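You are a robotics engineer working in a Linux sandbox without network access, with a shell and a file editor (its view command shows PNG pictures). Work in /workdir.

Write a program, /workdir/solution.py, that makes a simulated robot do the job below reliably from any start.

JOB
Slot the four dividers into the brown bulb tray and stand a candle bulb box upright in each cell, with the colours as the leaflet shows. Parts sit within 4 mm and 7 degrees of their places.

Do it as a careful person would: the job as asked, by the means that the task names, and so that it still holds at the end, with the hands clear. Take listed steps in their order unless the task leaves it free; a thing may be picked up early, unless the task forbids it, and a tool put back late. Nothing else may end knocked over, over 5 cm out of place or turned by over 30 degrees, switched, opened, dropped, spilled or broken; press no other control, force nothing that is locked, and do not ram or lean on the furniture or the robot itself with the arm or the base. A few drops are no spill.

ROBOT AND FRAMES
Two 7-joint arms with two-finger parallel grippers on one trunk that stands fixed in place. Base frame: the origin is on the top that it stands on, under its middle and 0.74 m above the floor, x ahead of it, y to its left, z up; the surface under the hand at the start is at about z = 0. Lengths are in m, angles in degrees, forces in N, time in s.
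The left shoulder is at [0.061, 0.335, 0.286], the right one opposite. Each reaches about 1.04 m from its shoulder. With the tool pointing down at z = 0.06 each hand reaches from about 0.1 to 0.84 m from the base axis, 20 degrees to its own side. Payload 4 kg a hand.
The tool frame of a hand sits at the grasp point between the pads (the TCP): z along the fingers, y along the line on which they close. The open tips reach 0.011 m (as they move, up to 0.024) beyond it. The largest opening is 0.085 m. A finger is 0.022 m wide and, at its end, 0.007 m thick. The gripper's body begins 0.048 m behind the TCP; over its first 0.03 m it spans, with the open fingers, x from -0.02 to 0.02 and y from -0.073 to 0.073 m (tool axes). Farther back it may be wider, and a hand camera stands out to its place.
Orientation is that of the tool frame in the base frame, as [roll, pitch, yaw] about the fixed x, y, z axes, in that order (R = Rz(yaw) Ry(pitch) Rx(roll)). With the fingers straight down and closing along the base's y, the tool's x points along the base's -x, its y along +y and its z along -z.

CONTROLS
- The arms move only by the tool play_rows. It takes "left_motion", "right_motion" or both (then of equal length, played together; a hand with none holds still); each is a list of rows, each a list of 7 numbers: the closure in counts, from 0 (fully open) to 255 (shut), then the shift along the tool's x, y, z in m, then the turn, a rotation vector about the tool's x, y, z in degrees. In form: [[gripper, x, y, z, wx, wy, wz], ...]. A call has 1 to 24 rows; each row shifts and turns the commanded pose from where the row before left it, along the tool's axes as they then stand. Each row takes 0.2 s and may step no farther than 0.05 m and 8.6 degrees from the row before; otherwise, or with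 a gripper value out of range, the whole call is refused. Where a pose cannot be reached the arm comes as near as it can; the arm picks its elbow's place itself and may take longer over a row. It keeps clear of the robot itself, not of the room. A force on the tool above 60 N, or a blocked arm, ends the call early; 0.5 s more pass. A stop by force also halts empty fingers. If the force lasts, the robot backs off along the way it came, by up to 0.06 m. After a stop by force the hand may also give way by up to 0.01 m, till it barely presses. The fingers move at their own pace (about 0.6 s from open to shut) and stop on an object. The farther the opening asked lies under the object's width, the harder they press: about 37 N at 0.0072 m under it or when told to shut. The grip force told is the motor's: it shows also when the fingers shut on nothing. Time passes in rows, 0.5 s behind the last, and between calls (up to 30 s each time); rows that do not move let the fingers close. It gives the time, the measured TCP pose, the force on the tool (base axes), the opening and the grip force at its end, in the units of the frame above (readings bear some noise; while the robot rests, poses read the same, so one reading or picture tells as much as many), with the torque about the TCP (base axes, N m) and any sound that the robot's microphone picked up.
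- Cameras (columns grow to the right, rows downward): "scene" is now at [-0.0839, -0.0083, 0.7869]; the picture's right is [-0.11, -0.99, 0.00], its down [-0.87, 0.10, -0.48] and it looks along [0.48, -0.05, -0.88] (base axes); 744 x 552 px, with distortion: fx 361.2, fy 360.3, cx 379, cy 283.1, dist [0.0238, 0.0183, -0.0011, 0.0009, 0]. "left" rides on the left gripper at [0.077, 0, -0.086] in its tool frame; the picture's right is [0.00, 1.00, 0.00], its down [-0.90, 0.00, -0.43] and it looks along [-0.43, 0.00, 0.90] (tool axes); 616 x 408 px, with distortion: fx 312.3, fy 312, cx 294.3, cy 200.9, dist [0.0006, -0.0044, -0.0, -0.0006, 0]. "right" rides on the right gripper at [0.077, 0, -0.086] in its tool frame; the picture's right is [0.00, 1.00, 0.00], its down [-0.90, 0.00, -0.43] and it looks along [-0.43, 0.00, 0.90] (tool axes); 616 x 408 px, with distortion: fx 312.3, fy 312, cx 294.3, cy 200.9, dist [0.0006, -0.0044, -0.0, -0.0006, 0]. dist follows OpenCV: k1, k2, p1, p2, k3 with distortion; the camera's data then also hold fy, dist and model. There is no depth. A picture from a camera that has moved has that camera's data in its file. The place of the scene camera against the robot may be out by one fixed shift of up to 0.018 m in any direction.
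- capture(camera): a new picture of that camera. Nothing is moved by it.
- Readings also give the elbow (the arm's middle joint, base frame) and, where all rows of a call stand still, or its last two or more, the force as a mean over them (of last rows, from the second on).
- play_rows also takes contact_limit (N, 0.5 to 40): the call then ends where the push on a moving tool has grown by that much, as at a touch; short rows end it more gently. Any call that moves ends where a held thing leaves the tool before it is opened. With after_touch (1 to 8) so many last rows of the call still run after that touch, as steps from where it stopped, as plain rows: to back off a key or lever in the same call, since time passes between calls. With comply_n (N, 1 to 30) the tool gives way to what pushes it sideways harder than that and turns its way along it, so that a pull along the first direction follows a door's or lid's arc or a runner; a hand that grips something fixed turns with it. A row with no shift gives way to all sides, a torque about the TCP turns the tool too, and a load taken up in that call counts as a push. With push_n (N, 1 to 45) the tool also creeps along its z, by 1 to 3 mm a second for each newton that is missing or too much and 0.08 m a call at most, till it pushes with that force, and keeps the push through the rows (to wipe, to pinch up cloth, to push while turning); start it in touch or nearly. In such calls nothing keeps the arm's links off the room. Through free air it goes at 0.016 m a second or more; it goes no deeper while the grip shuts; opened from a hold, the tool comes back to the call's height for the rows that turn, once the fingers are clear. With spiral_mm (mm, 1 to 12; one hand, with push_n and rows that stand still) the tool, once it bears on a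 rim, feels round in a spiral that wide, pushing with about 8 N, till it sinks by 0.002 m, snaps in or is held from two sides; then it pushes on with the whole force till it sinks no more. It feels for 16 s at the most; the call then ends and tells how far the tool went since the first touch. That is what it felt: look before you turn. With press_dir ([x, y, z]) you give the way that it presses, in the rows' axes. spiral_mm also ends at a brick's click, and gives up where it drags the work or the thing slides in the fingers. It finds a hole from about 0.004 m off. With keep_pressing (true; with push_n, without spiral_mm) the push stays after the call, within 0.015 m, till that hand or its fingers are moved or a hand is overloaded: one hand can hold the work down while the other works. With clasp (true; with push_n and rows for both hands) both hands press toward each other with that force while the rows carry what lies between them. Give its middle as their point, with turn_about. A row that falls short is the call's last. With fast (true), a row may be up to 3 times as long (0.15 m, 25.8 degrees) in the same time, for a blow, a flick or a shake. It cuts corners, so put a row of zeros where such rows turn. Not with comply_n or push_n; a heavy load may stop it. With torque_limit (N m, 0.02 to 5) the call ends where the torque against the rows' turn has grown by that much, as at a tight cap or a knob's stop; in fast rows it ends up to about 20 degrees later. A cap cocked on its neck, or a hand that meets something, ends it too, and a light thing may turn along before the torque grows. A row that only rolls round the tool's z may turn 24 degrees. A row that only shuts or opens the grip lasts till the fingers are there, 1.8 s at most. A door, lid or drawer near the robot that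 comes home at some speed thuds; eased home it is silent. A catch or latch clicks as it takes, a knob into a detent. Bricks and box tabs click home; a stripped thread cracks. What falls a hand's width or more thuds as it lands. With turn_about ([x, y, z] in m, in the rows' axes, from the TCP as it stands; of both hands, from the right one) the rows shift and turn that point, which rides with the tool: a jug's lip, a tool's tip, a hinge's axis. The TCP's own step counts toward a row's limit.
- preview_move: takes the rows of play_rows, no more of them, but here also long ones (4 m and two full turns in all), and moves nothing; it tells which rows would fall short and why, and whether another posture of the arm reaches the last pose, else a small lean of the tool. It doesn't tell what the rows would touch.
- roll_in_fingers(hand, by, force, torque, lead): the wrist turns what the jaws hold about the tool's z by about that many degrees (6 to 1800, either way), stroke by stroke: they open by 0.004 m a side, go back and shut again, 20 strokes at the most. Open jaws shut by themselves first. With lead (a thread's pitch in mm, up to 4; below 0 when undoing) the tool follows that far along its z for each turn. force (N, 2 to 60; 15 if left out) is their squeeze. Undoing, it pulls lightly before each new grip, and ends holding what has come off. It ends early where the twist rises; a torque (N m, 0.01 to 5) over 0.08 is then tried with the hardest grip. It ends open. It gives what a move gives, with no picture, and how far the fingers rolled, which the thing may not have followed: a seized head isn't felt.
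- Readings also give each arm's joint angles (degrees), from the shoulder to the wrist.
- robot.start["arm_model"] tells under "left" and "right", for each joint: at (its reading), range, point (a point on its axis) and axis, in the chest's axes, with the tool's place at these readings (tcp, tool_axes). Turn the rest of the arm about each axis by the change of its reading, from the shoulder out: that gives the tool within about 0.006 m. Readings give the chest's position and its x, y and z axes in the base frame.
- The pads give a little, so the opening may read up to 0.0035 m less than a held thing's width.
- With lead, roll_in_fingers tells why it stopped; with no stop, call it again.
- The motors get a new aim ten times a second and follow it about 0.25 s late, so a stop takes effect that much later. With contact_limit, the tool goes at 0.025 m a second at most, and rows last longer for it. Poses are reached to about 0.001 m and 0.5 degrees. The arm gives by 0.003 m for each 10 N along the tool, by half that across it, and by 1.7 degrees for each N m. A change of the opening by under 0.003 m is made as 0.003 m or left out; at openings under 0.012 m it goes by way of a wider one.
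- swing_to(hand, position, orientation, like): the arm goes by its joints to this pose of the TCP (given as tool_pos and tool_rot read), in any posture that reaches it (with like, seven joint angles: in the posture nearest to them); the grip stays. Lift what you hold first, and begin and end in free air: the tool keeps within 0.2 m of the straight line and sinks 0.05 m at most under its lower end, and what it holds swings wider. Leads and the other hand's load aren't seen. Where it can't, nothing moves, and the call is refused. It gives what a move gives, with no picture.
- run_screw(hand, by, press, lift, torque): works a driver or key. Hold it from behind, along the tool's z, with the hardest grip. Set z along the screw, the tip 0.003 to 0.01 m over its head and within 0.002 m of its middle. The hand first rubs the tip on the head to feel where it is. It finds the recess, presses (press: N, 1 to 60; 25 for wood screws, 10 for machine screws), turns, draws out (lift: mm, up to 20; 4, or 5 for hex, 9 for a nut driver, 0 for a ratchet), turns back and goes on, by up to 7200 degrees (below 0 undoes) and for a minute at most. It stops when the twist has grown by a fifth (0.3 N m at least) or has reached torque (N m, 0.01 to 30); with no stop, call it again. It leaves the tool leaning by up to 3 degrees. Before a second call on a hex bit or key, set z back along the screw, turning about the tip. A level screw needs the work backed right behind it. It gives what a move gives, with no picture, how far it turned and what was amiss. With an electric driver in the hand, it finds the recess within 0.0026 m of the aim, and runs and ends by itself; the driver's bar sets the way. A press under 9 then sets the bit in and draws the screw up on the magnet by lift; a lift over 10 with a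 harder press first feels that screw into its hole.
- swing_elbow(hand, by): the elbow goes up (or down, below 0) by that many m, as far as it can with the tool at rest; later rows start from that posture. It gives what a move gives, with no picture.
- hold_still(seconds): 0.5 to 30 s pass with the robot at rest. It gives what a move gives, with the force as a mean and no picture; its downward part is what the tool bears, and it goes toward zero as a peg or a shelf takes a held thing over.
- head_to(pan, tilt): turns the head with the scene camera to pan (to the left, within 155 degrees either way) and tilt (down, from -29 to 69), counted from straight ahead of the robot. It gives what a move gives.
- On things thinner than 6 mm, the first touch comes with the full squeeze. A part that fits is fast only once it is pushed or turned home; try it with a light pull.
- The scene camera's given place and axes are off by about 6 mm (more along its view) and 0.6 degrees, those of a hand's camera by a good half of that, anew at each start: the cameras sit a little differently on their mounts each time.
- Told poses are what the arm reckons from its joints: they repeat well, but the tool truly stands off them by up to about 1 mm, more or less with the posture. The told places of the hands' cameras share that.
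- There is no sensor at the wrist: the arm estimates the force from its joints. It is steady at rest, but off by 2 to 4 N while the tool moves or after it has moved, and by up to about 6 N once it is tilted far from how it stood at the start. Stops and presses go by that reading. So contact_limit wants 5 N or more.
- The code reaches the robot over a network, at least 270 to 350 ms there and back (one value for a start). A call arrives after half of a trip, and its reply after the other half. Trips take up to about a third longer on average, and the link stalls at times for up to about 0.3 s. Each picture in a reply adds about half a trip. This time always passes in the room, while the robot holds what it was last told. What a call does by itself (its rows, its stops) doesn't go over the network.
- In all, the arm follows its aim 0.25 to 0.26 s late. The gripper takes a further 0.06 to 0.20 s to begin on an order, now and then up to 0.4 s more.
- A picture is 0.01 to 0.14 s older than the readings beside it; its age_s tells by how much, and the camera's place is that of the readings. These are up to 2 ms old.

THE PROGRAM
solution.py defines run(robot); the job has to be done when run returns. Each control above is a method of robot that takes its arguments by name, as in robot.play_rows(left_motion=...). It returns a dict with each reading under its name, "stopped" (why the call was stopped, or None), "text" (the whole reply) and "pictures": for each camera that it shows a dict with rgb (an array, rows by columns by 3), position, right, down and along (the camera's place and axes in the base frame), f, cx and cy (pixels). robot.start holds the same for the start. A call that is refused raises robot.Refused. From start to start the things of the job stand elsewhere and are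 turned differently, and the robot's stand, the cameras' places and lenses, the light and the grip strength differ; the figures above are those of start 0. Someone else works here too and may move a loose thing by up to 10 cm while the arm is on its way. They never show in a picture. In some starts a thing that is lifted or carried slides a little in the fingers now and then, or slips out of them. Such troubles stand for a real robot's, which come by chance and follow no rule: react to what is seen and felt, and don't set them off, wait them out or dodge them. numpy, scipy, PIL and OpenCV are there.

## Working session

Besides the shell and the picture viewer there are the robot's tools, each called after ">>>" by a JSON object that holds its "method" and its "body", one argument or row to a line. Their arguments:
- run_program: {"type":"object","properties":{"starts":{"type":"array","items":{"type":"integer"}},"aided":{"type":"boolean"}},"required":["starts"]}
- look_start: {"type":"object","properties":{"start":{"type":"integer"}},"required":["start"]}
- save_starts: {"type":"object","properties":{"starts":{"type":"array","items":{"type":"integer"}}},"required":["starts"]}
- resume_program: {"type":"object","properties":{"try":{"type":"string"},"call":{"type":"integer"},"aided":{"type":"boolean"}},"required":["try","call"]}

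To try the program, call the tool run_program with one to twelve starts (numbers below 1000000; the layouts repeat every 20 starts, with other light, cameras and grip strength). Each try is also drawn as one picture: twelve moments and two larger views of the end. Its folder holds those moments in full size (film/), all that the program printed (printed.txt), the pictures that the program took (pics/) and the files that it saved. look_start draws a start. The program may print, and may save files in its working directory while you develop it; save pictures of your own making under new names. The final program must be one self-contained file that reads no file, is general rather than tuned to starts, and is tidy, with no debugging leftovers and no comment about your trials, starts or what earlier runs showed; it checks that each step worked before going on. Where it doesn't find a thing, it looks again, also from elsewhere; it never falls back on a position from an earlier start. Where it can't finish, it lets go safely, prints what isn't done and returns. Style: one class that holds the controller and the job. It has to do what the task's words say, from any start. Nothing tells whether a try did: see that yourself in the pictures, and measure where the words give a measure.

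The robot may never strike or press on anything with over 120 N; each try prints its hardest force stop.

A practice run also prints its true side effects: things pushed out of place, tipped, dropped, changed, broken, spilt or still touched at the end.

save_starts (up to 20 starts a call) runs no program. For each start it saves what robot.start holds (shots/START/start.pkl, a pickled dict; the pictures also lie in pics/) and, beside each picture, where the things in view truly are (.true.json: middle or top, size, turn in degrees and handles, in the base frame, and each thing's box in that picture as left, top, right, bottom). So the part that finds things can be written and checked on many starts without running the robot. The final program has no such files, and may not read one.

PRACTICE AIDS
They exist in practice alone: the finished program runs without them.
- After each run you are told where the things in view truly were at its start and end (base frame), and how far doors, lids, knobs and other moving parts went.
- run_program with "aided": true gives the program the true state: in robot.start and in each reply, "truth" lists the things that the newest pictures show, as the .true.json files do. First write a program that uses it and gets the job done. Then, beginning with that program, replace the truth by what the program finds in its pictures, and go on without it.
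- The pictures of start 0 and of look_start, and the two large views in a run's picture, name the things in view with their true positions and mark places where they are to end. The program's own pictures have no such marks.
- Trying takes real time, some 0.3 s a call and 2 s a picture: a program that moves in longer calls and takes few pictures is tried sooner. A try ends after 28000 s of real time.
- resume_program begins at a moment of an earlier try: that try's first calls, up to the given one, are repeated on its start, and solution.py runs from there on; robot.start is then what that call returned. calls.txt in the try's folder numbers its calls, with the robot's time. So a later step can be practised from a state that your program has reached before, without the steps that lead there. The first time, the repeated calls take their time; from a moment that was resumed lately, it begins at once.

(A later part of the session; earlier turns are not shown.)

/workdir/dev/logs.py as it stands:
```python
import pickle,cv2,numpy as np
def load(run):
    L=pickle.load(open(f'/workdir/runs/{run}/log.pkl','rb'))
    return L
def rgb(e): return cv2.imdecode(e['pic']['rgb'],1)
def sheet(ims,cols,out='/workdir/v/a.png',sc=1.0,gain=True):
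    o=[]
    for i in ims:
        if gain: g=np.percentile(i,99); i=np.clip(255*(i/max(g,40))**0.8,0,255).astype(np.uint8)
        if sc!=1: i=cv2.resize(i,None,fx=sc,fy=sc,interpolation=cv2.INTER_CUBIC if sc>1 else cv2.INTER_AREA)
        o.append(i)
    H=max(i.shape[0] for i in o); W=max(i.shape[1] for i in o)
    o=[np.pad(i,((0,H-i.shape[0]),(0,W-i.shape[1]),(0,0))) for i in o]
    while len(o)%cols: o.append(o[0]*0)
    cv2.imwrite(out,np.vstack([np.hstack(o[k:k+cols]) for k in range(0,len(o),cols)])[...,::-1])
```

>>> {"method": "run_program", "body": {
  "starts": [4,5,6,7,8,9],
  "aided": true
}}

```text
start 4: the program ran to its end; ended at 654 s after 382 calls; force stops 0; side effects: none; picture: runs/008_start4/film.png
truly, at the start (base frame, m): long divider middle [0.283, 0.263, 0.039], turned -87.0 degrees; short divider middle [0.163, 0.256, 0.039], turned -87.0 degrees; short divider middle [0.203, 0.259, 0.039], turned -87.0 degrees; short divider middle [0.243, 0.261, 0.039], turned -87.0 degrees; blue candle bulb box middle [0.304, -0.226, 0.05], turned -99.0 degrees; blue candle bulb box middle [0.233, -0.032, 0.05], turned -33.0 degrees; orange candle bulb box middle [0.22, -0.174, 0.05], turned 173.0 degrees; orange candle bulb box middle [0.508, -0.235, 0.05], turned -34.0 degrees; blue candle bulb box middle [0.375, -0.286, 0.05], turned 132.0 degrees; blue candle bulb box middle [0.398, -0.367, 0.05], turned -144.0 degrees; green candle bulb box middle [0.442, -0.056, 0.05], turned -84.0 degrees; bulb tray leaflet middle [0.601, 0.029, 0.133], turned -87.0 degrees; divider rack middle [0.223, 0.26, 0.013], turned -87.0 degrees; brown bulb tray middle [0.34, -0.005, 0.04], turned -90.0 degrees; grip shell middle [0.465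, 0.474, 0.009], turned 0.0 degrees; black thumb nut middle [0.357, 0.481, 0.008], turned -90.0 degrees
truly, at the end (base frame, m): long divider middle [0.34, -0.005, 0.042], turned -90.0 degrees; short divider middle [0.341, -0.049, 0.042], turned -180.0 degrees; short divider middle [0.34, 0.039, 0.042], turned 178.0 degrees; short divider middle [0.34, -0.004, 0.042], turned -180.0 degrees; green candle bulb box middle [0.32, -0.069, 0.063], turned 90.0 degrees; blue candle bulb box middle [0.318, -0.026, 0.063], turned -88.0 degrees; blue candle bulb box middle [0.361, -0.027, 0.063], turned -90.0 degrees; orange candle bulb box middle [0.319, 0.062, 0.063], turned 180.0 degrees; orange candle bulb box middle [0.361, -0.07, 0.063], turned 0.0 degrees; blue candle bulb box middle [0.361, 0.017, 0.063], turned 90.0 degrees; blue candle bulb box middle [0.318, 0.016, 0.063], turned -90.0 degrees; green candle bulb box middle [0.361, 0.06, 0.063], turned 0.0 degrees; blue tape roll middle [0.262, 0.485, 0.024], turned -90.0 degrees; black thumb nut middle [0.357, 0.481, 0.008], turned -90.0 degrees; divider rack middle [0.223, 0.26, 0.013], turned -87.0 degrees; grip shell middle [0.465, 0.474, 0.009], turned 0.0 degrees
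022, 0.133] -90.0 11 w 0.0372 13.7 t 546.2
    enter err [2.  0.3 0. ] (-1, 1) stopped in row 14 (right hand): the force on the tool change [-0.0138  0.0143  0.0225] [-0.2, -1.0, 0.4] ([], 550.4)
    entered off(tool,mm) [-0.1 -0.1 -0.8] [0.311, 0.026, 0.12] -90.0 11 w 0.0372 13.2 t 550.4
BLOCKED
    above off(tool,mm) [0.  0.1 0.1] [0.313, 0.02, 0.133] -90.0 11 w 0.0372 13.5 t 553.6
    enter err [0. 0. 0.] (-1, 1)  [-0.0002 -0.001   0.    ] [0.2, 0.3, -0.3] ([], 561.0)
    entered off(tool,mm) [ 0.2 -0.1  0. ] [0.317, 0.016, 0.096] -90.0 1 w 0.0372 13.3 t 561.0
    down  [ 0.0006 -0.0012 -0.0001] [0.3, -1.2, 4.8] ([], 564.0)
    in off(tool,mm) [-0.5 -0.4 -0.1] [0.317, 0.016, 0.063] -90.0 0 w 0.0372 13.5 t 564.0
    release ([], 566.4)
    placed blue candle bulb box [ 0.    -0.001  0.   ] -90.0 0
1 1 blue [ 0.304 -0.226  0.05 ]
    gripped off(tool,mm) [-0.   0.2  0. ] [0.304, -0.226, 0.05] -99.0 0 w 0.0372 13.9 t 580.1
    lifted off(tool,mm) [ 0.1  0.1 -0.1] [0.304, -0.226, 0.175] -99.0 0 w 0.0372 12.9 t 582.8
    carried off(tool,mm) [-0.   0.4  0. ] [0.317, -0.027, 0.178] -90.0 0 w 0.0372 12.8 t 588.2
    above off(tool,mm) [-0.4 -0.3 -0.3] [0.313, -0.025, 0.133] -90.0 11 w 0.0372 13.4 t 590.3
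    enter err [ 0.1 -2.   0. ] (-1, 1)  [ 0.0001 -0.0003 -0.0001] [0.3, 1.2, -0.5] ([], 597.8)
    entered off(tool,mm) [ 0.1 -0.3 -0.1] [0.317, -0.029, 0.096] -90.0 0 w 0.0372 12.9 t 597.8
    down  [ 0.0004 -0.0001  0.0197] [0.3, 0.6, -0.7] ([], 599.6)
    in off(tool,mm) [-0.3 -0.2 -0.3] [0.317, -0.027, 0.083] -90.0 0 w 0.0372 13.3 t 599.6
    release ([], 601.6)
    placed blue candle bulb box [0. 0. 0.] -89.0 0
1 3 orange [ 0.22  -0.174  0.05 ]
    gripped off(tool,mm) [-0.  -0.6 -0. ] [0.22, -0.174, 0.05] 173.0 0 w 0.0372 12.4 t 614.5
    lifted off(tool,mm) [-0.  -0.6  0.1] [0.22, -0.174, 0.175] 173.0 0 w 0.0372 13.4 t 617.3
    carried off(tool,mm) [-1.  -0.6 -0. ] [0.316, 0.062, 0.178] -180.0 0 w 0.0372 13.0 t 623.5
    above off(tool,mm) [-1.  -0.3 -0.6] [0.31, 0.065, 0.133] -179.0 10 w 0.0372 12.8 t 625.6
    enter err [-1.9 -0.5  0. ] (-1, 1)  [ 0.0005 -0.0006 -0.0004] [0.6, 0.9, -1.7] ([], 633.3)
    entered off(tool,mm) [ 1.4 -0.9 -0.4] [0.317, 0.061, 0.096] 180.0 3 w 0.0372 13.1 t 633.3
    down  [-0.0001  0.0001  0.0194] [-0.3, 0.3, 0.6] ([], 635.2)
    in off(tool,mm) [ 1.1 -0.7 -0.6] [0.318, 0.062, 0.083] 180.0 3 w 0.0372 12.8 t 635.2
    release ([], 637.1)
    placed orange candle bulb box [0.002 0.001 0.   ] 180.0 0
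real 534.6626658439636

start 5: the program ran to its end; ended at 616 s after 369 calls; force stops 0; side effects: candle is still touched; picture: runs/008_start5/film.png
truly, at the start (base frame, m): long divider middle [0.278, 0.146, 0.039], turned -72.0 degrees; short divider middle [0.164, 0.109, 0.039], turned -72.0 degrees; short divider middle [0.202, 0.122, 0.039], turned -72.0 degrees; short divider middle [0.24, 0.134, 0.039], turned -72.0 degrees; green candle bulb box middle [0.146, -0.116, 0.05], turned -93.0 degrees; blue candle bulb box middle [0.289, -0.299, 0.05], turned 113.0 degrees; blue candle bulb box middle [0.189, -0.19, 0.05], turned 36.0 degrees; orange candle bulb box middle [0.232, -0.037, 0.05], turned 5.0 degrees; orange candle bulb box middle [0.44, -0.417, 0.05], turned 24.0 degrees; blue candle bulb box middle [0.426, -0.207, 0.05], turned -66.0 degrees; blue candle bulb box middle [0.291, -0.213, 0.05], turned -54.0 degrees; bulb tray leaflet middle [0.608, -0.092, 0.133], turned -87.0 degrees; divider rack middle [0.221, 0.128, 0.013], turned -72.0 degrees; brown bulb tray middle [0.34, -0.055, 0.04], turned -90.0 degrees; grip shell middle [0.465, 0.424, 0.009], turned 0.0 degrees; black thumb nut middle [0.357, 0.431, 0.008], turned -90.0 degrees
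truly, at the end (base frame, m): long divider middle [0.341, -0.056, 0.042], turned -90.0 degrees; short divider middle [0.34, -0.099, 0.042], turned 180.0 degrees; short divider middle [0.341, -0.013, 0.042], turned 178.0 degrees; short divider middle [0.34, -0.057, 0.042], turned 0.0 degrees; green candle bulb box middle [0.362, 0.008, 0.063], turned -91.0 degrees; blue candle bulb box middle [0.319, -0.033, 0.063], turned -180.0 degrees; blue candle bulb box middle [0.314, -0.074, 0.156], turned 0.0 degrees; orange candle bulb box middle [0.362, -0.121, 0.063], turned -91.0 degrees; orange candle bulb box middle [0.44, -0.417, 0.05], turned 24.0 degrees; blue candle bulb box middle [0.362, -0.078, 0.063], turned -90.0 degrees; blue candle bulb box middle [0.362, -0.035, 0.063], turned -90.0 degrees; green candle bulb box middle [0.317, -0.12, 0.062], turned 0.0 degrees; brown bulb tray middle [0.34, -0.056, 0.04], turned -90.0 degrees; divider rack middle [0.221, 0.128, 0.013], turned -72.0 degrees; bulb tray leaflet middle [0.608, -0.092, 0.133], turned -87.0 degrees; blue tape roll middle [0.262, 0.435, 0.024], turned -90.0 degrees
3 -0.3] [0.317, -0.12, 0.096] 0.0 1 w 0.0372 9.9 t 512.9
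    down stopped in row 4 [ 0.0004 -0.     -0.0001] [0.7, 0.8, 2.5] ([], 516.0)
    in off(tool,mm) [-0.4 -0.  -0.1] [0.319, -0.12, 0.063] 0.0 0 w 0.0372 9.6 t 516.0
    release ([], 517.9)
    placed green candle bulb box [0. 0. 0.] 0.0 0
1 2 blue [ 0.289 -0.299  0.05 ]
    gripped off(tool,mm) [ 0.  -0.6  0. ] [0.289, -0.299, 0.05] 113.0 0 w 0.0372 10.2 t 532.2
    lifted off(tool,mm) [-0.4  0.1  0.5] [0.288, -0.299, 0.175] 113.0 0 w 0.0372 9.9 t 534.9
    carried off(tool,mm) [0.2 0.6 3. ] [0.318, -0.035, 0.175] 180.0 0 w 0.0372 10.0 t 540.9
    above off(tool,mm) [-0.4  0.5  2.8] [0.316, -0.031, 0.13] -179.0 11 w 0.0372 10.0 t 543.1
    enter err [2.  0.3 0. ] (-1, 1) stopped in row 12 (right hand): the force on the tool change [-0.0136  0.0129  0.024 ] [0.9, 0.2, 1.2] ([], 546.9)
    entered off(tool,mm) [ 1.4 -0.2  2.1] [0.314, -0.027, 0.119] -179.0 13 w 0.0375 9.8 t 546.9
BLOCKED
    above off(tool,mm) [1.2 0.1 2.5] [0.315, -0.03, 0.131] -179.0 12 w 0.0375 9.9 t 550.1
    enter err [0. 0. 0.] (-1, 1)  [-0.0003  0.0006 -0.0002] [0.8, 0.8, 1.1] ([], 557.6)
    entered off(tool,mm) [ 1.3 -0.1  1.8] [0.319, -0.033, 0.094] -180.0 2 w 0.0372 10.7 t 557.6
    down stopped in row 4 [-0.0004  0.0009  0.0021] [0.9, 1.8, 0.2] ([], 560.5)
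    in off(tool,mm) [0.4 0.1 2.1] [0.318, -0.033, 0.063] -180.0 1 w 0.0372 10.2 t 560.5
    release ([], 562.5)
    placed blue candle bulb box [0.001 0.001 0.   ] -180.0 0
1 1 blue [ 0.189 -0.19   0.05 ]
    gripped off(tool,mm) [ 0.  -0.3 -0. ] [0.189, -0.19, 0.05] 36.0 0 w 0.0375 10.1 t 576.3
    lifted off(tool,mm) [ 0.   0.1 -0.3] [0.189, -0.19, 0.175] 36.0 0 w 0.0375 10.4 t 578.8
    carried off(tool,mm) [-0.2 -0.5 -0.3] [0.32, -0.23, 0.17] 45.0 0 w 0.0375 10.1 t 582.9
    above off(tool,mm) [-0.1  0.3 -0.2] [0.32, -0.23, 0.06] 45.0 0 w 0.0375 9.8 t 585.3
    release ([], 589.0)
NEW/MOVED {'name': 'blue candle bulb box', 'centre': [0.32, -0.23, 0.05], 'size': [0.038, 0.038, 0.1], 'yaw': 45.0, 'tilt': 0, 'foot_top_z': [0.0, 0.1]}
    placed blue candle bulb box [ 0. -0.  0.] 45.0 0
1 1 blue [ 0.32 -0.23  0.05]
    gripped off(tool,mm) [ 0.  -0.4 -0. ] [0.32, -0.23, 0.05] 45.0 0 w 0.0375 9.6 t 602.3
    lifted off(tool,mm) [ 0.1  0.1 -0.4] [0.32, -0.23, 0.176] 45.0 0 w 0.0375 10.3 t 605.0
    carried off(tool,mm) [-0.   0.5  5.2] [0.318, -0.078, 0.173] 0.0 0 w 0.0372 10.2 t 612.5
STOP above fell short ([], 615.2)
TROUBLE fell short ([], 615.2)
real 492.6530177593231

start 6: the program ran to its end; ended at 496 s after 294 calls; force stops 0; side effects: candle is still touched; picture: runs/008_start6/film.png
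truly, at the start (base frame, m): long divider middle [0.362, 0.216, 0.039], turned -58.0 degrees; short divider middle [0.26, 0.153, 0.039], turned -58.0 degrees; short divider middle [0.294, 0.174, 0.039], turned -58.0 degrees; short divider middle [0.328, 0.195, 0.039], turned -58.0 degrees; green candle bulb box middle [0.307, -0.329, 0.05], turned 2.0 degrees; blue candle bulb box middle [0.503, -0.266, 0.05], turned 35.0 degrees; blue candle bulb box middle [0.183, -0.39, 0.05], turned 4.0 degrees; orange candle bulb box middle [0.388, -0.202, 0.05], turned -10.0 degrees; orange candle bulb box middle [0.294, -0.498, 0.05], turned -59.0 degrees; blue candle bulb box middle [0.511, -0.344, 0.05], turned 58.0 degrees; blue candle bulb box middle [0.185, -0.115, 0.05], turned -66.0 degrees; green candle bulb box middle [0.187, 0.013, 0.05], turned 173.0 degrees; bulb tray leaflet middle [0.608, -0.011, 0.133], turned -91.0 degrees; divider rack middle [0.311, 0.185, 0.013], turned -58.0 degrees; brown bulb tray middle [0.34, -0.055, 0.04], turned -90.0 degrees; grip shell middle [0.465, 0.424, 0.009], turned 0.0 degrees
truly, at the end (base frame, m): long divider middle [0.343, -0.055, 0.048], turned -90.0 degrees; short divider middle [0.286, 0.165, 0.028], turned -58.0 degrees; short divider middle [0.343, -0.011, 0.048], turned 178.0 degrees; short divider middle [0.343, -0.055, 0.048], turned -1.0 degrees; green candle bulb box middle [0.326, -0.121, 0.072], turned 90.0 degrees; blue candle bulb box middle [0.368, -0.077, 0.066], turned 89.0 degrees; blue candle bulb box middle [0.183, -0.39, 0.05], turned 4.0 degrees; orange candle bulb box middle [0.368, -0.12, 0.066], turned 0.0 degrees; orange candle bulb box middle [0.294, -0.498, 0.05], turned -59.0 degrees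; blue candle bulb box middle [0.368, -0.033, 0.066], turned 88.0 degrees; blue candle bulb box middle [0.314, -0.022, 0.149], turned -91.0 degrees; green candle bulb box middle [0.369, 0.009, 0.066], turned 89.0 degrees; brown bulb tray middle [0.343, -0.055, 0.046], turned -90.0 degrees; divider rack middle [0.311, 0.185, 0.013], turned -58.0 degrees; bulb tray leaflet middle [0.608, -0.011, 0.133], turned -91.0 degrees; blue tape roll middle [0.262, 0.435, 0.024], turned -90.0 degrees
down stopped in row 4 [-0.     -0.0002 -0.0001] [1.0, 0.9, 1.6] ([], 414.0)
    in off(tool,mm) [-0.2 -0.  -0.1] [0.363, 0.01, 0.063] 90.0 0 w 0.0371 10.0 t 414.0
    release ([], 415.9)
    placed green candle bulb box [-0. -0.  0.] 90.0 0
1 0 green [ 0.307 -0.329  0.05 ]
    gripped off(tool,mm) [-0.   0.9 -0. ] [0.306, -0.329, 0.05] 2.0 0 w 0.0371 12.1 t 430.4
    lifted off(tool,mm) [0.3 0.3 0.8] [0.307, -0.329, 0.175] 2.0 0 w 0.0371 12.6 t 433.1
    carried off(tool,mm) [-0.2  0.7  1.1] [0.317, -0.121, 0.177] 89.0 0 w 0.0371 12.3 t 439.7
    above off(tool,mm) [-0.2 -0.3 -0. ] [0.311, -0.124, 0.133] 89.0 11 w 0.0371 12.4 t 441.9
    enter err [-1.7  1.1  0. ] (-1, -1)  [ 0.     -0.0006 -0.0003] [-1.1, 0.7, 0.3] ([], 449.2)
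    entered off(tool,mm) [0.8 0.  0.7] [0.316, -0.12, 0.095] 89.0 2 w 0.0371 12.4 t 449.2
    down stopped in row 4 [-0.0002  0.0001  0.0006] [-0.7, 2.7, 0.1] ([], 452.1)
    in off(tool,mm) [0.4 0.6 0.6] [0.317, -0.121, 0.063] 89.0 1 w 0.0371 12.7 t 452.1
    release ([], 454.0)
    placed green candle bulb box [ 0.0011 -0.0004  0.    ] 89.0 0
1 2 blue [ 0.185 -0.115  0.05 ]
    gripped off(tool,mm) [-0.  -0.1 -0. ] [0.185, -0.115, 0.05] -66.0 0 w 0.0371 10.5 t 466.4
    lifted off(tool,mm) [-0.1  0.5  5.4] [0.185, -0.115, 0.17] -66.0 0 w 0.0371 10.4 t 469.0
    carried off(tool,mm) [0.1 0.7 5. ] [0.318, -0.033, 0.173] -91.0 0 w 0.0371 10.3 t 472.8
    above off(tool,mm) [-0.1  1.4  4.3] [0.313, -0.031, 0.129] -92.0 11 w 0.0371 10.3 t 474.9
    enter err [-1.9 -0.6  0. ] (-1, 1) stopped in row 11 (right hand): the force on the tool change [-0.0123  0.0143  0.0262] [1.3, 0.1, -0.7] ([], 478.5)
    entered off(tool,mm) [-0.   1.3  4.3] [0.311, -0.027, 0.119] -92.0 12 w 0.0374 11.0 t 478.5
BLOCKED
    above off(tool,mm) [0.2 0.9 3.9] [0.314, -0.03, 0.129] -92.0 11 w 0.0374 10.9 t 481.6
    enter err [-0. -0.  0.] (-1, 1) stopped in row 11 (right hand): the force on the tool change [-0.0148  0.0136  0.0263] [-0.2, 0.6, -0.2] ([], 485.1)
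    entered off(tool,mm) [1.4 1.2 3.5] [0.311, -0.027, 0.12] -92.0 13 w 0.0374 11.3 t 485.1
BLOCKED
    above off(tool,mm) [  2.9   0.5 -13.1] [0.315, -0.026, 0.15] -91.0 35 w 0.0371 11.9 t 488.3
    enter err [-0. -0.  0.] (-1, 1) stopped in row 17 (right hand): the force on the tool change [-0.013   0.0129  0.0161] [-0.5, -0.1, -0.1] ([], 492.9)
    entered off(tool,mm) [  6.3   0.3 -16.8] [0.315, -0.023, 0.13] -91.0 51 w 0.0371 11.1 t 492.9
BLOCKED
TROUBLE blocked ([], 494.4)
real 384.49841570854187

start 7: the program ran to its end; ended at 590 s after 356 calls; force stops 0; side effects: candle is still touched; picture: runs/008_start7/film.png
truly, at the start (base frame, m): long divider middle [0.381, 0.182, 0.039], turned -68.0 degrees; short divider middle [0.27, 0.136, 0.039], turned -68.0 degrees; short divider middle [0.307, 0.151, 0.039], turned -68.0 degrees; short divider middle [0.344, 0.166, 0.039], turned -68.0 degrees; green candle bulb box middle [0.42, -0.291, 0.05], turned 36.0 degrees; blue candle bulb box middle [0.25, -0.274, 0.05], turned -15.0 degrees; blue candle bulb box middle [0.172, -0.078, 0.05], turned 85.0 degrees; orange candle bulb box middle [0.458, -0.053, 0.05], turned 111.0 degrees; orange candle bulb box middle [0.412, -0.401, 0.05], turned -167.0 degrees; blue candle bulb box middle [0.341, -0.32, 0.05], turned -55.0 degrees; blue candle bulb box middle [0.391, -0.52, 0.05], turned 6.0 degrees; bulb tray leaflet middle [0.608, -0.07, 0.133], turned -88.0 degrees; brown bulb tray middle [0.34, -0.105, 0.04], turned -90.0 degrees; divider rack middle [0.325, 0.159, 0.013], turned -68.0 degrees; grip shell middle [0.465, 0.374, 0.009], turned 0.0 degrees; black thumb nut middle [0.357, 0.381, 0.008], turned -90.0 degrees
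truly, at the end (base frame, m): long divider middle [0.339, -0.106, 0.042], turned -90.0 degrees; short divider middle [0.339, -0.15, 0.042], turned -180.0 degrees; short divider middle [0.339, -0.062, 0.042], turned 0.0 degrees; short divider middle [0.339, -0.106, 0.042], turned 180.0 degrees; green candle bulb box middle [0.361, -0.041, 0.063], turned 90.0 degrees; blue candle bulb box middle [0.314, -0.124, 0.155], turned 0.0 degrees; blue candle bulb box middle [0.316, -0.084, 0.063], turned 90.0 degrees; orange candle bulb box middle [0.36, -0.171, 0.063], turned 90.0 degrees; orange candle bulb box middle [0.412, -0.401, 0.05], turned -167.0 degrees; blue candle bulb box middle [0.36, -0.083, 0.063], turned 0.0 degrees; blue candle bulb box middle [0.361, -0.128, 0.063], turned 90.0 degrees; green candle bulb box middle [0.316, -0.172, 0.062], turned 90.0 degrees; brown bulb tray middle [0.339, -0.106, 0.04], turned -90.0 degrees; bulb tray leaflet middle [0.608, -0.07, 0.133], turned -88.0 degrees; divider rack middle [0.325, 0.159, 0.013], turned -68.0 degrees; blue tape roll middle [0.262, 0.385, 0.024], turned -90.0 degrees
t 483.8
    carried off(tool,mm) [-0.5  0.7  0.2] [0.318, -0.171, 0.178] 90.0 0 w 0.0372 12.3 t 489.2
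    above off(tool,mm) [-0.3  0.6 -0.4] [0.313, -0.175, 0.133] 90.0 11 w 0.0372 12.5 t 491.4
    enter err [-1.9 -0.6  0. ] (-1, -1)  [-0.0001  0.0001  0.0003] [-1.8, -0.7, 0.5] ([], 498.9)
    entered off(tool,mm) [0.1 0.5 0.3] [0.317, -0.171, 0.096] 90.0 1 w 0.0372 12.6 t 498.9
    down stopped in row 4 [-0.     -0.     -0.0001] [0.1, 0.4, 1.5] ([], 501.9)
    in off(tool,mm) [ 0.1  1.  -0.1] [0.319, -0.171, 0.063] 90.0 0 w 0.0372 12.8 t 501.9
    release ([], 503.9)
    placed green candle bulb box [ 0. -0.  0.] 90.0 0
1 2 blue [ 0.172 -0.078  0.05 ]
    gripped off(tool,mm) [0.1 1.2 0. ] [0.172, -0.079, 0.05] 85.0 1 w 0.0372 13.1 t 517.9
    lifted off(tool,mm) [-0.2  0.8  0.4] [0.172, -0.079, 0.175] 85.0 1 w 0.0372 13.0 t 520.7
    carried off(tool,mm) [-1.   0.6 -0.6] [0.316, -0.085, 0.179] 89.0 0 w 0.0372 12.6 t 524.7
    above off(tool,mm) [-0.5  0.6 -0.4] [0.315, -0.08, 0.133] 89.0 10 w 0.0372 12.8 t 526.9
    enter err [2.  0.3 0. ] (-1, 1)  [-0.0002 -0.     -0.0005] [-0.8, 0.3, 0.9] ([], 534.4)
    entered off(tool,mm) [-0.6  0.6 -0.5] [0.318, -0.084, 0.096] 90.0 1 w 0.0372 12.8 t 534.4
    down stopped in row 4 [ 0.     -0.0001 -0.0002] [-0.7, -0.2, 2.2] ([], 537.4)
    in off(tool,mm) [-1.   0.1 -0.2] [0.316, -0.084, 0.063] 90.0 0 w 0.0372 12.9 t 537.4
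    release ([], 539.6)
    placed blue candle bulb box [-0.001 -0.     0.   ] 90.0 0
1 1 blue [ 0.25  -0.274  0.05 ]
    gripped off(tool,mm) [ 0.3  0.8 -0.1] [0.25, -0.275, 0.05] -15.0 1 w 0.0372 12.3 t 553.1
    lifted off(tool,mm) [ 0.4  0.1 -0.1] [0.251, -0.274, 0.176] -15.0 1 w 0.0372 12.8 t 555.7
    carried off(tool,mm) [ 0.  -0.4  0.1] [0.35, -0.29, 0.17] 0.0 0 w 0.0372 12.8 t 559.4
    above off(tool,mm) [-0.7 -0.1 -0.2] [0.349, -0.29, 0.06] 0.0 0 w 0.0372 12.3 t 561.7
    release ([], 565.4)
NEW/MOVED {'name': 'blue candle bulb box', 'centre': [0.349, -0.29, 0.05], 'size': [0.038, 0.038, 0.1], 'yaw': 0.0, 'tilt': 0, 'foot_top_z': [0.0, 0.1]}
    placed blue candle bulb box [-0.001 -0.     0.   ] 0.0 0
1 1 blue [ 0.349 -0.29   0.05 ]
    gripped off(tool,mm) [ 0.  -0.1  0. ] [0.349, -0.29, 0.05] 0.0 0 w 0.0372 13.0 t 578.5
    lifted off(tool,mm) [0.6 0.8 0.6] [0.349, -0.291, 0.175] 0.0 0 w 0.0372 12.8 t 581.0
    carried off(tool,mm) [1.3 0.7 0.1] [0.318, -0.129, 0.178] 0.0 0 w 0.0372 12.6 t 586.8
STOP above fell short ([], 589.0)
TROUBLE fell short ([], 589.0)
real 448.7410008907318

start 8: the program ran to its end; ended at 517 s after 304 calls; force stops 0; side effects: candle is still touched; picture: runs/008_start8/film.png
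truly, at the start (base frame, m): long divider middle [0.335, 0.364, 0.039], turned -102.0 degrees; short divider middle [0.218, 0.389, 0.039], turned -102.0 degrees; short divider middle [0.257, 0.381, 0.039], turned -102.0 degrees; short divider middle [0.296, 0.373, 0.039], turned -102.0 degrees; green candle bulb box middle [0.111, -0.18, 0.05], turned -17.0 degrees; blue candle bulb box middle [0.335, -0.07, 0.05], turned -124.0 degrees; blue candle bulb box middle [0.196, 0.214, 0.05], turned -75.0 degrees; orange candle bulb box middle [0.471, -0.109, 0.05], turned -114.0 degrees; orange candle bulb box middle [0.184, -0.324, 0.05], turned -157.0 degrees; blue candle bulb box middle [0.07, -0.07, 0.05], turned 85.0 degrees; blue candle bulb box middle [0.462, 0.043, 0.05], turned 134.0 degrees; green candle bulb box middle [0.203, -0.125, 0.05], turned 56.0 degrees; brown bulb tray middle [0.34, 0.095, 0.04], turned -90.0 degrees; bulb tray leaflet middle [0.611, 0.09, 0.133], turned -90.0 degrees; side plate middle [0.447, 0.691, 0.014], turned -90.0 degrees; black thumb nut middle [0.357, 0.648, 0.008], turned -90.0 degrees
truly, at the end (base frame, m): long divider middle [0.342, 0.095, 0.044], turned -89.0 degrees; short divider middle [0.343, 0.051, 0.044], turned -179.0 degrees; short divider middle [0.341, 0.139, 0.044], turned -179.0 degrees; short divider middle [0.342, 0.096, 0.044], turned -179.0 degrees; green candle bulb box middle [0.313, 0.026, 0.152], turned -89.0 degrees; blue candle bulb box middle [0.364, 0.074, 0.064], turned -89.0 degrees; blue candle bulb box middle [0.363, 0.117, 0.064], turned -89.0 degrees; orange candle bulb box middle [0.366, 0.029, 0.063], turned -179.0 degrees; orange candle bulb box middle [0.184, -0.324, 0.05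], turned -157.0 degrees; blue candle bulb box middle [0.07, -0.07, 0.05], turned 85.0 degrees; blue candle bulb box middle [0.462, 0.043, 0.05], turned 134.0 degrees; green candle bulb box middle [0.363, 0.159, 0.064], turned 1.0 degrees; brown bulb tray middle [0.341, 0.095, 0.042], turned -89.0 degrees; bulb tray leaflet middle [0.611, 0.09, 0.133], turned -90.0 degrees; divider rack middle [0.276, 0.377, 0.013], turned -102.0 degrees; blue tape roll middle [0.262, 0.585, 0.024], turned -90.0 degrees
0.  -0.7 -0. ] [0.203, -0.125, 0.05] 56.0 0 w 0.0373 12.0 t 418.7
    lifted off(tool,mm) [-0.3 -0.1 -0.1] [0.203, -0.125, 0.175] 56.0 0 w 0.0373 11.7 t 421.2
    carried off(tool,mm) [-0.9 -0.4 -0.2] [0.363, 0.163, 0.178] 0.0 0 w 0.0373 11.6 t 429.2
    above off(tool,mm) [ 0.1 -0.1 -0.5] [0.365, 0.167, 0.133] -1.0 11 w 0.0373 11.9 t 431.4
    enter err [-1.7  1.1  0. ] (1, 1)  [ 0.0002 -0.0001  0.0002] [0.9, -0.6, 0.5] ([], 438.7)
    entered off(tool,mm) [ 1.1 -0.6 -0.8] [0.362, 0.162, 0.097] 0.0 2 w 0.0373 12.4 t 438.7
    down  [-0.0002 -0.      0.0002] [-1.7, -1.9, 5.9] ([], 441.5)
    in off(tool,mm) [ 1.  -0.3 -0.8] [0.363, 0.161, 0.064] 0.0 2 w 0.0373 12.5 t 441.5
    release ([], 443.9)
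    placed green candle bulb box [-0.    -0.002  0.   ] 0.0 0
1 0 green [ 0.111 -0.18   0.05 ]
    gripped off(tool,mm) [ 0.  -0.2 -0. ] [0.111, -0.18, 0.05] -17.0 0 w 0.0373 11.9 t 464.1
    lifted off(tool,mm) [ 0.5 -0.1  2.6] [0.111, -0.18, 0.173] -17.0 0 w 0.0373 11.9 t 466.6
    carried off(tool,mm) [ 0.4 -0.2  2.2] [0.2, -0.08, 0.168] 0.0 1 w 0.0373 12.2 t 471.0
    above off(tool,mm) [ 0.4 -0.5  2.6] [0.199, -0.081, 0.057] 0.0 1 w 0.0373 11.8 t 473.3
    release ([], 477.0)
NEW/MOVED {'name': 'green candle bulb box', 'centre': [0.2, -0.081, 0.05], 'size': [0.038, 0.038, 0.1], 'yaw': 0.0, 'tilt': 0, 'foot_top_z': [0.0, 0.1]}
    placed green candle bulb box [ 0.    -0.001  0.   ] 0.0 0
1 0 green [ 0.2   -0.081  0.05 ]
    gripped off(tool,mm) [-0.   0.1  0. ] [0.2, -0.081, 0.05] 0.0 0 w 0.0373 11.8 t 489.4
    lifted off(tool,mm) [0.  0.1 0.6] [0.2, -0.081, 0.175] 0.0 0 w 0.0373 12.3 t 492.1
    carried off(tool,mm) [ 0.4 -0.3  4.7] [0.319, 0.03, 0.173] -90.0 0 w 0.0373 11.9 t 499.0
    above off(tool,mm) [ 0.3 -0.1  4.3] [0.314, 0.026, 0.129] -89.0 11 w 0.0373 12.2 t 501.1
    enter err [-1.9 -0.6  0. ] (-1, -1) stopped in row 13 (right hand): the force on the tool change [-0.0127 -0.0116  0.0255] [0.6, -1.2, -0.7] ([], 505.0)
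    entered off(tool,mm) [ 1.1 -0.1  3.6] [0.312, 0.025, 0.119] -89.0 12 w 0.0375 12.9 t 505.0
BLOCKED
    above off(tool,mm) [ 1.2 -0.1  3.8] [0.317, 0.027, 0.13] -89.0 11 w 0.0375 12.7 t 508.2
    enter err [-0. -0.  0.] (-1, -1) stopped in row 13 (right hand): the force on the tool change [-0.0127 -0.0108  0.0263] [-0.5, -0.8, 0.7] ([], 512.2)
    entered off(tool,mm) [ 1.1 -0.1  3.4] [0.314, 0.026, 0.12] -89.0 12 w 0.0373 12.4 t 512.2
BLOCKED
STOP above fell short ([], 515.9)
TROUBLE fell short ([], 515.9)
real 396.17252135276794

start 9: the program ran to its end; ended at 649 s after 367 calls; force stops 0; side effects: none; picture: runs/008_start9/film.png
truly, at the start (base frame, m): long divider middle [0.263, 0.192, 0.039], turned -68.0 degrees; short divider middle [0.152, 0.147, 0.039], turned -68.0 degrees; short divider middle [0.189, 0.162, 0.039], turned -68.0 degrees; short divider middle [0.226, 0.177, 0.039], turned -68.0 degrees; green candle bulb box middle [0.164, -0.247, 0.05], turned -35.0 degrees; blue candle bulb box middle [-0.07, -0.163, 0.05], turned 37.0 degrees; blue candle bulb box middle [0.24, -0.434, 0.05], turned 87.0 degrees; orange candle bulb box middle [0.372, -0.468, 0.05], turned 137.0 degrees; orange candle bulb box middle [0.301, -0.271, 0.05], turned -169.0 degrees; blue candle bulb box middle [0.353, -0.194, 0.05], turned -65.0 degrees; blue candle bulb box middle [0.317, -0.356, 0.05], turned -115.0 degrees; green candle bulb box middle [0.082, -0.076, 0.05], turned -156.0 degrees; bulb tray leaflet middle [0.514, -0.055, 0.133], turned -90.0 degrees; brown bulb tray middle [0.24, -0.055, 0.04], turned -90.0 degrees; divider rack middle [0.208, 0.169, 0.013], turned -68.0 degrees
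truly, at the end (base frame, m): long divider middle [0.24, -0.054, 0.042], turned -90.0 degrees; short divider middle [0.24, -0.097, 0.042], turned 1.0 degrees; short divider middle [0.24, -0.011, 0.042], turned -1.0 degrees; short divider middle [0.24, -0.054, 0.042], turned 179.0 degrees; green candle bulb box middle [0.22, -0.119, 0.063], turned 0.0 degrees; blue candle bulb box middle [-0.07, -0.163, 0.05], turned 37.0 degrees; blue candle bulb box middle [0.24, -0.434, 0.05], turned 87.0 degrees; orange candle bulb box middle [0.261, -0.119, 0.063], turned 180.0 degrees; orange candle bulb box middle [0.218, 0.011, 0.063], turned -90.0 degrees; blue candle bulb box middle [0.261, -0.075, 0.063], turned 0.0 degrees; blue candle bulb box middle [0.262, -0.032, 0.063], turned -90.0 degrees; green candle bulb box middle [0.261, 0.01, 0.063], turned 179.0 degrees; grip shell middle [0.365, 0.424, 0.009], turned 0.0 degrees; black thumb nut middle [0.257, 0.431, 0.008], turned -90.0 degrees; black thumb nut middle [0.257, 0.498, 0.008], turned -90.0 degrees; blue tape roll middle [0.162, 0.435, 0.024], turned -90.0 degrees
0.038, 0.038, 0.1], 'yaw': -135.0, 'tilt': 0, 'foot_top_z': [0.0, 0.1]}
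    placed green candle bulb box [-0.     0.002  0.   ] -135.0 0
1 0 green [ 0.41  -0.348  0.05 ]
    gripped off(tool,mm) [ 0.7  0.6 -0. ] [0.409, -0.348, 0.05] -135.0 0 w 0.0372 11.2 t 543.0
    lifted off(tool,mm) [1.  0.6 0.2] [0.409, -0.348, 0.175] -135.0 0 w 0.0372 11.5 t 545.6
    carried off(tool,mm) [ 1.1 -0.8 -0.2] [0.22, -0.119, 0.178] 0.0 0 w 0.0372 11.1 t 555.2
    above off(tool,mm) [ 2.  -0.3  0.8] [0.215, -0.124, 0.133] -1.0 11 w 0.0372 11.5 t 557.4
    enter err [-1.9 -0.6  0. ] (-1, -1)  [ 0.0004 -0.0004 -0.0006] [-2.6, -2.6, 1.3] ([], 564.9)
    entered off(tool,mm) [ 1.3 -0.1 -0.6] [0.219, -0.121, 0.096] 0.0 0 w 0.0372 11.4 t 564.9
    down stopped in row 4 [-0.0002 -0.0001 -0.0005] [-0.9, -1.3, 2.8] ([], 568.0)
    in off(tool,mm) [ 1.1 -0.2 -0.5] [0.22, -0.12, 0.063] 0.0 0 w 0.0372 11.5 t 568.0
    release ([], 570.0)
    placed green candle bulb box [0.001 0.    0.   ] 0.0 0
1 2 blue [-0.07  -0.163  0.05 ]
TROUBLE no clear way for the right arm ([], 573.5)
1 2 blue [-0.07  -0.163  0.05 ]
TROUBLE no clear way for the right arm ([], 576.4)
1 2 blue [-0.07  -0.163  0.05 ]
TROUBLE no clear way for the right arm ([], 579.2)
1 2 blue [-0.07  -0.163  0.05 ]
TROUBLE no clear way for the right arm ([], 582.1)
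1 1 blue [-0.07  -0.163  0.05 ]
TROUBLE no clear way for the right arm ([], 585.0)
1 1 blue [-0.07  -0.163  0.05 ]
TROUBLE no clear way for the right arm ([], 587.9)
1 1 blue [-0.07  -0.163  0.05 ]
TROUBLE no clear way for the right arm ([], 590.8)
1 1 blue [-0.07  -0.163  0.05 ]
TROUBLE no clear way for the right arm ([], 593.7)
1 3 orange [ 0.301 -0.271  0.05 ]
    gripped off(tool,mm) [-0.  -0.1 -0. ] [0.301, -0.271, 0.05] -169.0 0 w 0.0372 11.4 t 607.3
    lifted off(tool,mm) [ 0.8 -0.3  0.1] [0.301, -0.272, 0.175] -169.0 0 w 0.0372 11.6 t 610.1
    carried off(tool,mm) [-0.3 -1.  -0.2] [0.218, 0.012, 0.178] -90.0 0 w 0.0372 11.7 t 616.0
    above off(tool,mm) [ 0.1 -0.2 -0.2] [0.216, 0.016, 0.133] -91.0 11 w 0.0372 11.2 t 618.2
    enter err [2.  0.3 0. ] (-1, 1)  [-0.0003 -0.0001 -0.0001] [0.1, 0.1, 1.0] ([], 625.9)
    entered off(tool,mm) [ 0.2 -1.  -0.1] [0.22, 0.012, 0.096] -90.0 1 w 0.0372 11.9 t 625.9
    down  [-0.0002  0.      0.0193] [-0.7, -0.5, 1.7] ([], 627.8)
    in off(tool,mm) [ 0.1 -0.2 -0.7] [0.218, 0.011, 0.083] -90.0 1 w 0.0372 12.4 t 627.8
    release ([], 629.8)
    placed orange candle bulb box [ 0. -0.  0.] -90.0 0
real 507.0925061702728
```

```bash
cd /workdir; for i in 4 5 6 7 8 9; do echo == $i; python3 - <<E
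import re
L=open('runs/008_start$i/printed.txt').read().split('\n'); cur=''
for l in L:
    if l and not l.startswith(' ') and not l.startswith(('NEW','TROUBLE','STOP','BLOCKED','FALLEN')): cur=l[:12]
    m=re.search(r'(lifted|carried|above) off\(tool,mm\) \[(.*?)\]',l)
    if m and max(abs(float(x)) for x in m.group(2).split())>1.6: print(cur,l[:110])
    elif 'enter' in l and 'stopped' in l or l.startswith(('TROUBLE','STOP','FALLEN')) or 'regrip' in l or "heard" in l: print(cur,l.replace('(right hand): the force on the tool change','')[:150])
E
done; grep -n -B12 -A12 FALLEN runs/008_start6/printed.txt | cut -c1-170 | head -50
```

```text
== 4
0 0 orange [    regrip 8.8 0.0039204545454545455
1 2 blue [ 0     enter err [2.  0.3 0. ] (-1, 1) stopped in row 14  [-0.0138  0.0143  0.0225] [-0.2, -1.0, 0.4] ([], 550.4)
== 5
0 3 green [     regrip 9.4 0.003670212765957447
1 0 green [     regrip 14.1 0.002993435943866003
1 2 blue [ 0     carried off(tool,mm) [0.2 0.6 3. ] [0.318, -0.035, 0.175] 180.0 0 w 0.0372 10.0 t 540.9
1 2 blue [ 0     above off(tool,mm) [-0.4  0.5  2.8] [0.316, -0.031, 0.13] -179.0 11 w 0.0372 10.0 t 543.1
1 2 blue [ 0     enter err [2.  0.3 0. ] (-1, 1) stopped in row 12  [-0.0136  0.0129  0.024 ] [0.9, 0.2, 1.2] ([], 546.9)
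1 2 blue [ 0     above off(tool,mm) [1.2 0.1 2.5] [0.315, -0.03, 0.131] -179.0 12 w 0.0375 9.9 t 550.1
1 1 blue [ 0     carried off(tool,mm) [-0.   0.5  5.2] [0.318, -0.078, 0.173] 0.0 0 w 0.0372 10.2 t 612.5
1 1 blue [ 0 STOP above fell short ([], 615.2)
1 1 blue [ 0 TROUBLE fell short ([], 615.2)
== 6
short     lifted off(tool,mm) [-0.6 -0.2  1.7] [0.328, 0.195, 0.163] -58.0 3 w 0.0029 24.7 t 172.3
short     carried off(tool,mm) [-0.7  0.   1.7] [0.339, -0.055, 0.14] 0.0 2 w 0.0029 25.4 t 179.4
short STOP lift stopped in row 6 (left hand): the held thing left the tool; the commanded pose is now the measured one ([], 251.2)
short FALLEN {'name': 'short divider', 'centre': [0.286, 0.165, 0.028], 'size': [0.082, 0.003, 0.058], 'yaw': -58.0, 'tilt': 90, 'foot_top_z': [0.026, 0.029
short     lifted off(tool,mm) [ -3.1  28.3 113.8] [0.286, 0.165, 0.028] -58.0 90 w 0.0 24.1 t 251.2
short TROUBLE stopped in row 6 (left hand): the held thing left the tool; the commanded pose is now the measured one ([], 251.2)
0 0 orange [     lifted off(tool,mm) [ 0.5 -0.2  3.9] [0.388, -0.202, 0.171] -10.0 1 w 0.0371 11.9 t 289.1
0 0 orange [     carried off(tool,mm) [0.7 0.  3.7] [0.362, -0.121, 0.174] 0.0 0 w 0.0371 11.7 t 292.3
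0 0 orange [     above off(tool,mm) [0.3 0.  3.9] [0.367, -0.124, 0.129] 1.0 10 w 0.0371 11.5 t 294.4
1 2 blue [ 0     lifted off(tool,mm) [-0.1  0.5  5.4] [0.185, -0.115, 0.17] -66.0 0 w 0.0371 10.4 t 469.0
1 2 blue [ 0     carried off(tool,mm) [0.1 0.7 5. ] [0.318, -0.033, 0.173] -91.0 0 w 0.0371 10.3 t 472.8
1 2 blue [ 0     above off(tool,mm) [-0.1  1.4  4.3] [0.313, -0.031, 0.129] -92.0 11 w 0.0371 10.3 t 474.9
1 2 blue [ 0     enter err [-1.9 -0.6  0. ] (-1, 1) stopped in row 11  [-0.0123  0.0143  0.0262] [1.3, 0.1, -0.7] ([], 478.5)
1 2 blue [ 0     above off(tool,mm) [0.2 0.9 3.9] [0.314, -0.03, 0.129] -92.0 11 w 0.0374 10.9 t 481.6
1 2 blue [ 0     enter err [-0. -0.  0.] (-1, 1) stopped in row 11  [-0.0148  0.0136  0.0263] [-0.2, 0.6, -0.2] ([], 485.1)
1 2 blue [ 0     above off(tool,mm) [  2.9   0.5 -13.1] [0.315, -0.026, 0.15] -91.0 35 w 0.0371 11.9 t 488.3
1 2 blue [ 0     enter err [-0. -0.  0.] (-1, 1) stopped in row 17  [-0.013   0.0129  0.0161] [-0.5, -0.1, -0.1] ([], 492.9)
1 2 blue [ 0 TROUBLE blocked ([], 494.4)
== 7
1 1 blue [ 0 STOP above fell short ([], 589.0)
1 1 blue [ 0 TROUBLE fell short ([], 589.0)
== 8
0 1 blue [ 0    regrip 8.8 0.0039204545454545455
1 0 green [      lifted off(tool,mm) [ 0.5 -0.1  2.6] [0.111, -0.18, 0.173] -17.0 0 w 0.0373 11.9 t 466.6
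1 0 green [      carried off(tool,mm) [ 0.4 -0.2  2.2] [0.2, -0.08, 0.168] 0.0 1 w 0.0373 12.2 t 471.0
1 0 green [      above off(tool,mm) [ 0.4 -0.5  2.6] [0.199, -0.081, 0.057] 0.0 1 w 0.0373 11.8 t 473.3
1 0 green [      carried off(tool,mm) [ 0.4 -0.3  4.7] [0.319, 0.03, 0.173] -90.0 0 w 0.0373 11.9 t 499.0
1 0 green [      above off(tool,mm) [ 0.3 -0.1  4.3] [0.314, 0.026, 0.129] -89.0 11 w 0.0373 12.2 t 501.1
1 0 green [      enter err [-1.9 -0.6  0. ] (-1, -1) stopped in row 13  [-0.0127 -0.0116  0.0255] [0.6, -1.2, -0.7] ([], 505.0)
1 0 green [      above off(tool,mm) [ 1.2 -0.1  3.8] [0.317, 0.027, 0.13] -89.0 11 w 0.0375 12.7 t 508.2
1 0 green [      enter err [-0. -0.  0.] (-1, -1) stopped in row 13  [-0.0127 -0.0108  0.0263] [-0.5, -0.8, 0.7] ([], 512.2)
1 0 green [  STOP above fell short ([], 515.9)
1 0 green [  TROUBLE fell short ([], 515.9)
== 9
0 0 orange [    regrip 8.1 0.0042592592592592595
1 0 green [      above off(tool,mm) [ 2.  -0.3  0.8] [0.215, -0.124, 0.133] -1.0 11 w 0.0372 11.5 t 557.4
1 2 blue [-0 TROUBLE no clear way for the right arm ([], 573.5)
1 2 blue [-0 TROUBLE no clear way for the right arm ([], 576.4)
1 2 blue [-0 TROUBLE no clear way for the right arm ([], 579.2)
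1 2 blue [-0 TROUBLE no clear way for the right arm ([], 582.1)
1 1 blue [-0 TROUBLE no clear way for the right arm ([], 585.0)
1 1 blue [-0 TROUBLE no clear way for the right arm ([], 587.9)
1 1 blue [-0 TROUBLE no clear way for the right arm ([], 590.8)
1 1 blue [-0 TROUBLE no clear way for the right arm ([], 593.7)
25-    lifted off(tool,mm) [0.7 0.1 0.6] [0.293, 0.175, 0.164] -58.0 0 w 0.0029 25.0 t 211.6
26-    carried off(tool,mm) [-0.4 -0.5 -0.2] [0.339, -0.01, 0.142] -180.0 0 w 0.0029 24.7 t 219.4
27-    above off(tool,mm) [0.6 0.3 0.1] [0.34, -0.01, 0.112] -180.0 6 w 0.0029 24.4 t 221.3
28-    enter err [0.7 0.9 0. ] (1, 0)  [-0.0002 -0.     -0.    ] [-0.4, -1.4, -0.6] ([], 227.4)
29-    entered off(tool,mm) [-0.5 -0.  -0. ] [0.339, -0.01, 0.075] -180.0 0 w 0.0029 25.0 t 227.4
30-    down stopped in row 4 [ 0.0001 -0.0003 -0.0002] [-1.3, -1.3, 0.2] ([], 230.4)
31-    in off(tool,mm) [-0.1 -0.2 -0.2] [0.339, -0.011, 0.042] -180.0 0 w 0.0029 24.9 t 230.4
32-    release ([], 232.3)
33-    placed short divider [0. 0. 0.] -180.0 0
34-short
35-    gripped off(tool,mm) [-0.  -0.2  0. ] [0.26, 0.153, 0.039] -58.0 0 w 0.0029 24.5 t 248.9
36-STOP lift stopped in row 6 (left hand): the held thing left the tool; the commanded pose is now the measured one ([], 251.2)
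37:FALLEN {'name': 'short divider', 'centre': [0.286, 0.165, 0.028], 'size': [0.082, 0.003, 0.058], 'yaw': -58.0, 'tilt': 90, 'foot_top_z': [0.026, 0.029]}
38-    lifted off(tool,mm) [ -3.1  28.3 113.8] [0.286, 0.165, 0.028] -58.0 90 w 0.0 24.1 t 251.2
39-TROUBLE stopped in row 6 (left hand): the held thing left the tool; the commanded pose is now the measured one ([], 251.2)
40-short
41-0 0 orange [ 0.388 -0.202  0.05 ]
42-    gripped off(tool,mm) [0.2 0.4 0. ] [0.387, -0.202, 0.05] -10.0 1 w 0.0371 11.0 t 286.1
43-    lifted off(tool,mm) [ 0.5 -0.2  3.9] [0.388, -0.202, 0.171] -10.0 1 w 0.0371 11.9 t 289.1
44-    carried off(tool,mm) [0.7 0.  3.7] [0.362, -0.121, 0.174] 0.0 0 w 0.0371 11.7 t 292.3
45-    above off(tool,mm) [0.3 0.  3.9] [0.367, -0.124, 0.129] 1.0 10 w 0.0371 11.5 t 294.4
46-    enter err [ 1.9 -0.6  0. ] (1, -1)  [ 0.0001  0.0004 -0.0002] [0.1, 2.2, -0.8] ([], 301.7)
47-    entered off(tool,mm) [0.9 0.  3.8] [0.364, -0.121, 0.092] 0.0 0 w 0.0371 12.1 t 301.7
48-    down stopped in row 4 [0.0004 0.0008 0.0034] [2.5, 0.5, 0.5] ([], 304.6)
49-    in off(tool,mm) [1.  0.4 3.4] [0.362, -0.12, 0.063] 0.0 0 w 0.0371 12.2 t 304.6
```

```bash
cd /workdir; python3 - <<'E'
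import sys; sys.path.insert(0,'dev')
from logs import *
for r in ('008_start5','008_start7'):
    L=load(r); e=[e for e in L if e['tag']=='trouble'][0]; print(e['read']['text'])
E
```

```text
clock: 615.2
left_tool_pos: [0.33, 0.3796, 0.3798]
left_tool_rot: [179.9, 0.1, 0.0]
left_ft_force: [0.9, -1.3, 1.3]
left_moment: [0.26, -0.12, 0.26]
left_grip_width: 0.014
left_grasp_force: 0.0
left_joint angles: [-8.0, -5.4, 2.5, 98.2, 0.1, 87.3, 10.5]
left_elbow: [0.0209, 0.3298, 0.7051]
right_tool_pos: [0.3082, -0.0663, 0.197]
right_tool_rot: [172.1, -8.0, 0.4]
right_ft_force: [1.1, 2.6, 20.9]
right_moment: [-0.7, 0.32, -0.09]
right_grip_width: 0.0389
right_grasp_force: 18.5
right_joint angles: [55.1, 16.3, -1.1, 110.8, 13.8, 55.8, -64.3]
right_elbow: [0.1322, -0.2361, 0.6901]
right joints allow a turn about the tool's z of: [170.0, -300.0]
chest position: [0.0001, 0.0002, 0.2858]
chest axes: [[1.0, 0.0, 0.0002], [0.0, 1.0, -0.0001], [-0.0002, 0.0001, 1.0]]
head pan, tilt: [-15.1, 61.9]
clock: 589.0
left_tool_pos: [0.3302, 0.3799, 0.3802]
left_tool_rot: [179.9, 0.0, -0.2]
left_ft_force: [-1.5, -0.1, 0.1]
left_moment: [0.17, -0.2, 0.04]
left_grip_width: 0.0139
left_grasp_force: 0.0
left_joint angles: [-9.8, -5.4, 0.9, 98.1, 0.0, 87.2, 10.9]
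left_elbow: [0.0199, 0.3293, 0.705]
right_tool_pos: [0.3084, -0.1138, 0.1985]
right_tool_rot: [172.2, -8.0, 0.7]
right_ft_force: [0.2, 4.1, 22.4]
right_moment: [-0.33, 0.07, -0.06]
right_grip_width: 0.0396
right_grasp_force: 18.4
right_joint angles: [47.8, 11.6, -4.1, 117.0, 14.9, 53.5, -60.8]
right_elbow: [0.121, -0.271, 0.6977]
right joints allow a turn about the tool's z of: [120.0, -300.0]
chest position: [-0.0, -0.0, 0.2856]
chest axes: [[1.0, 0.0, 0.0002], [0.0, 1.0, -0.0001], [-0.0002, 0.0001, 1.0]]
head pan, tilt: [-15.1, 62.0]
```

```bash
cd /workdir; python3 - <<'E'
import sys; sys.path.insert(0,'dev')
from logs import *
L=load('008_start6'); print([(k,e['tag']) for k,e in enumerate(L) if 16<k<62])
g=[k for k,e in enumerate(L) if e['tag']=='gripped']
ks=[g[0]-1,g[0],g[0]+3,g[1]-1,g[1],g[1]+3,g[3]+1,[k for k,e in enumerate(L) if e['tag']=='dividers'][0],[k for k,e in enumerate(L) if e['tag']=='rack'][0]]
sheet([rgb(L[k])[::-1,::-1] for k in ks],3,sc=0.85)
E
```

```text
[(17, 'cal'), (18, 'cal'), (19, 'rack'), (20, 'hover long'), (21, 'near long'), (22, 'gripped'), (23, 'lifted'), (24, 'carried'), (25, 'above'), (26, 'entered'), (27, 'in'), (28, 'after long'), (29, 'hover short'), (30, 'near short'), (31, 'gripped'), (32, 'lifted'), (33, 'carried'), (34, 'above'), (35, 'entered'), (36, 'in'), (37, 'after short'), (38, 'hover short'), (39, 'near short'), (40, 'gripped'), (41, 'lifted'), (42, 'carried'), (43, 'above'), (44, 'entered'), (45, 'in'), (46, 'after short'), (47, 'hover short'), (48, 'near short'), (49, 'gripped'), (50, 'lifted'), (51, 'trouble'), (52, 'trouble'), (53, 'trouble'), (54, 'dividers'), (55, 'dividers'), (56, 'hover orange'), (57, 'near orange'), (58, 'gripped'), (59, 'lifted'), (60, 'carried'), (61, 'above')]
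```

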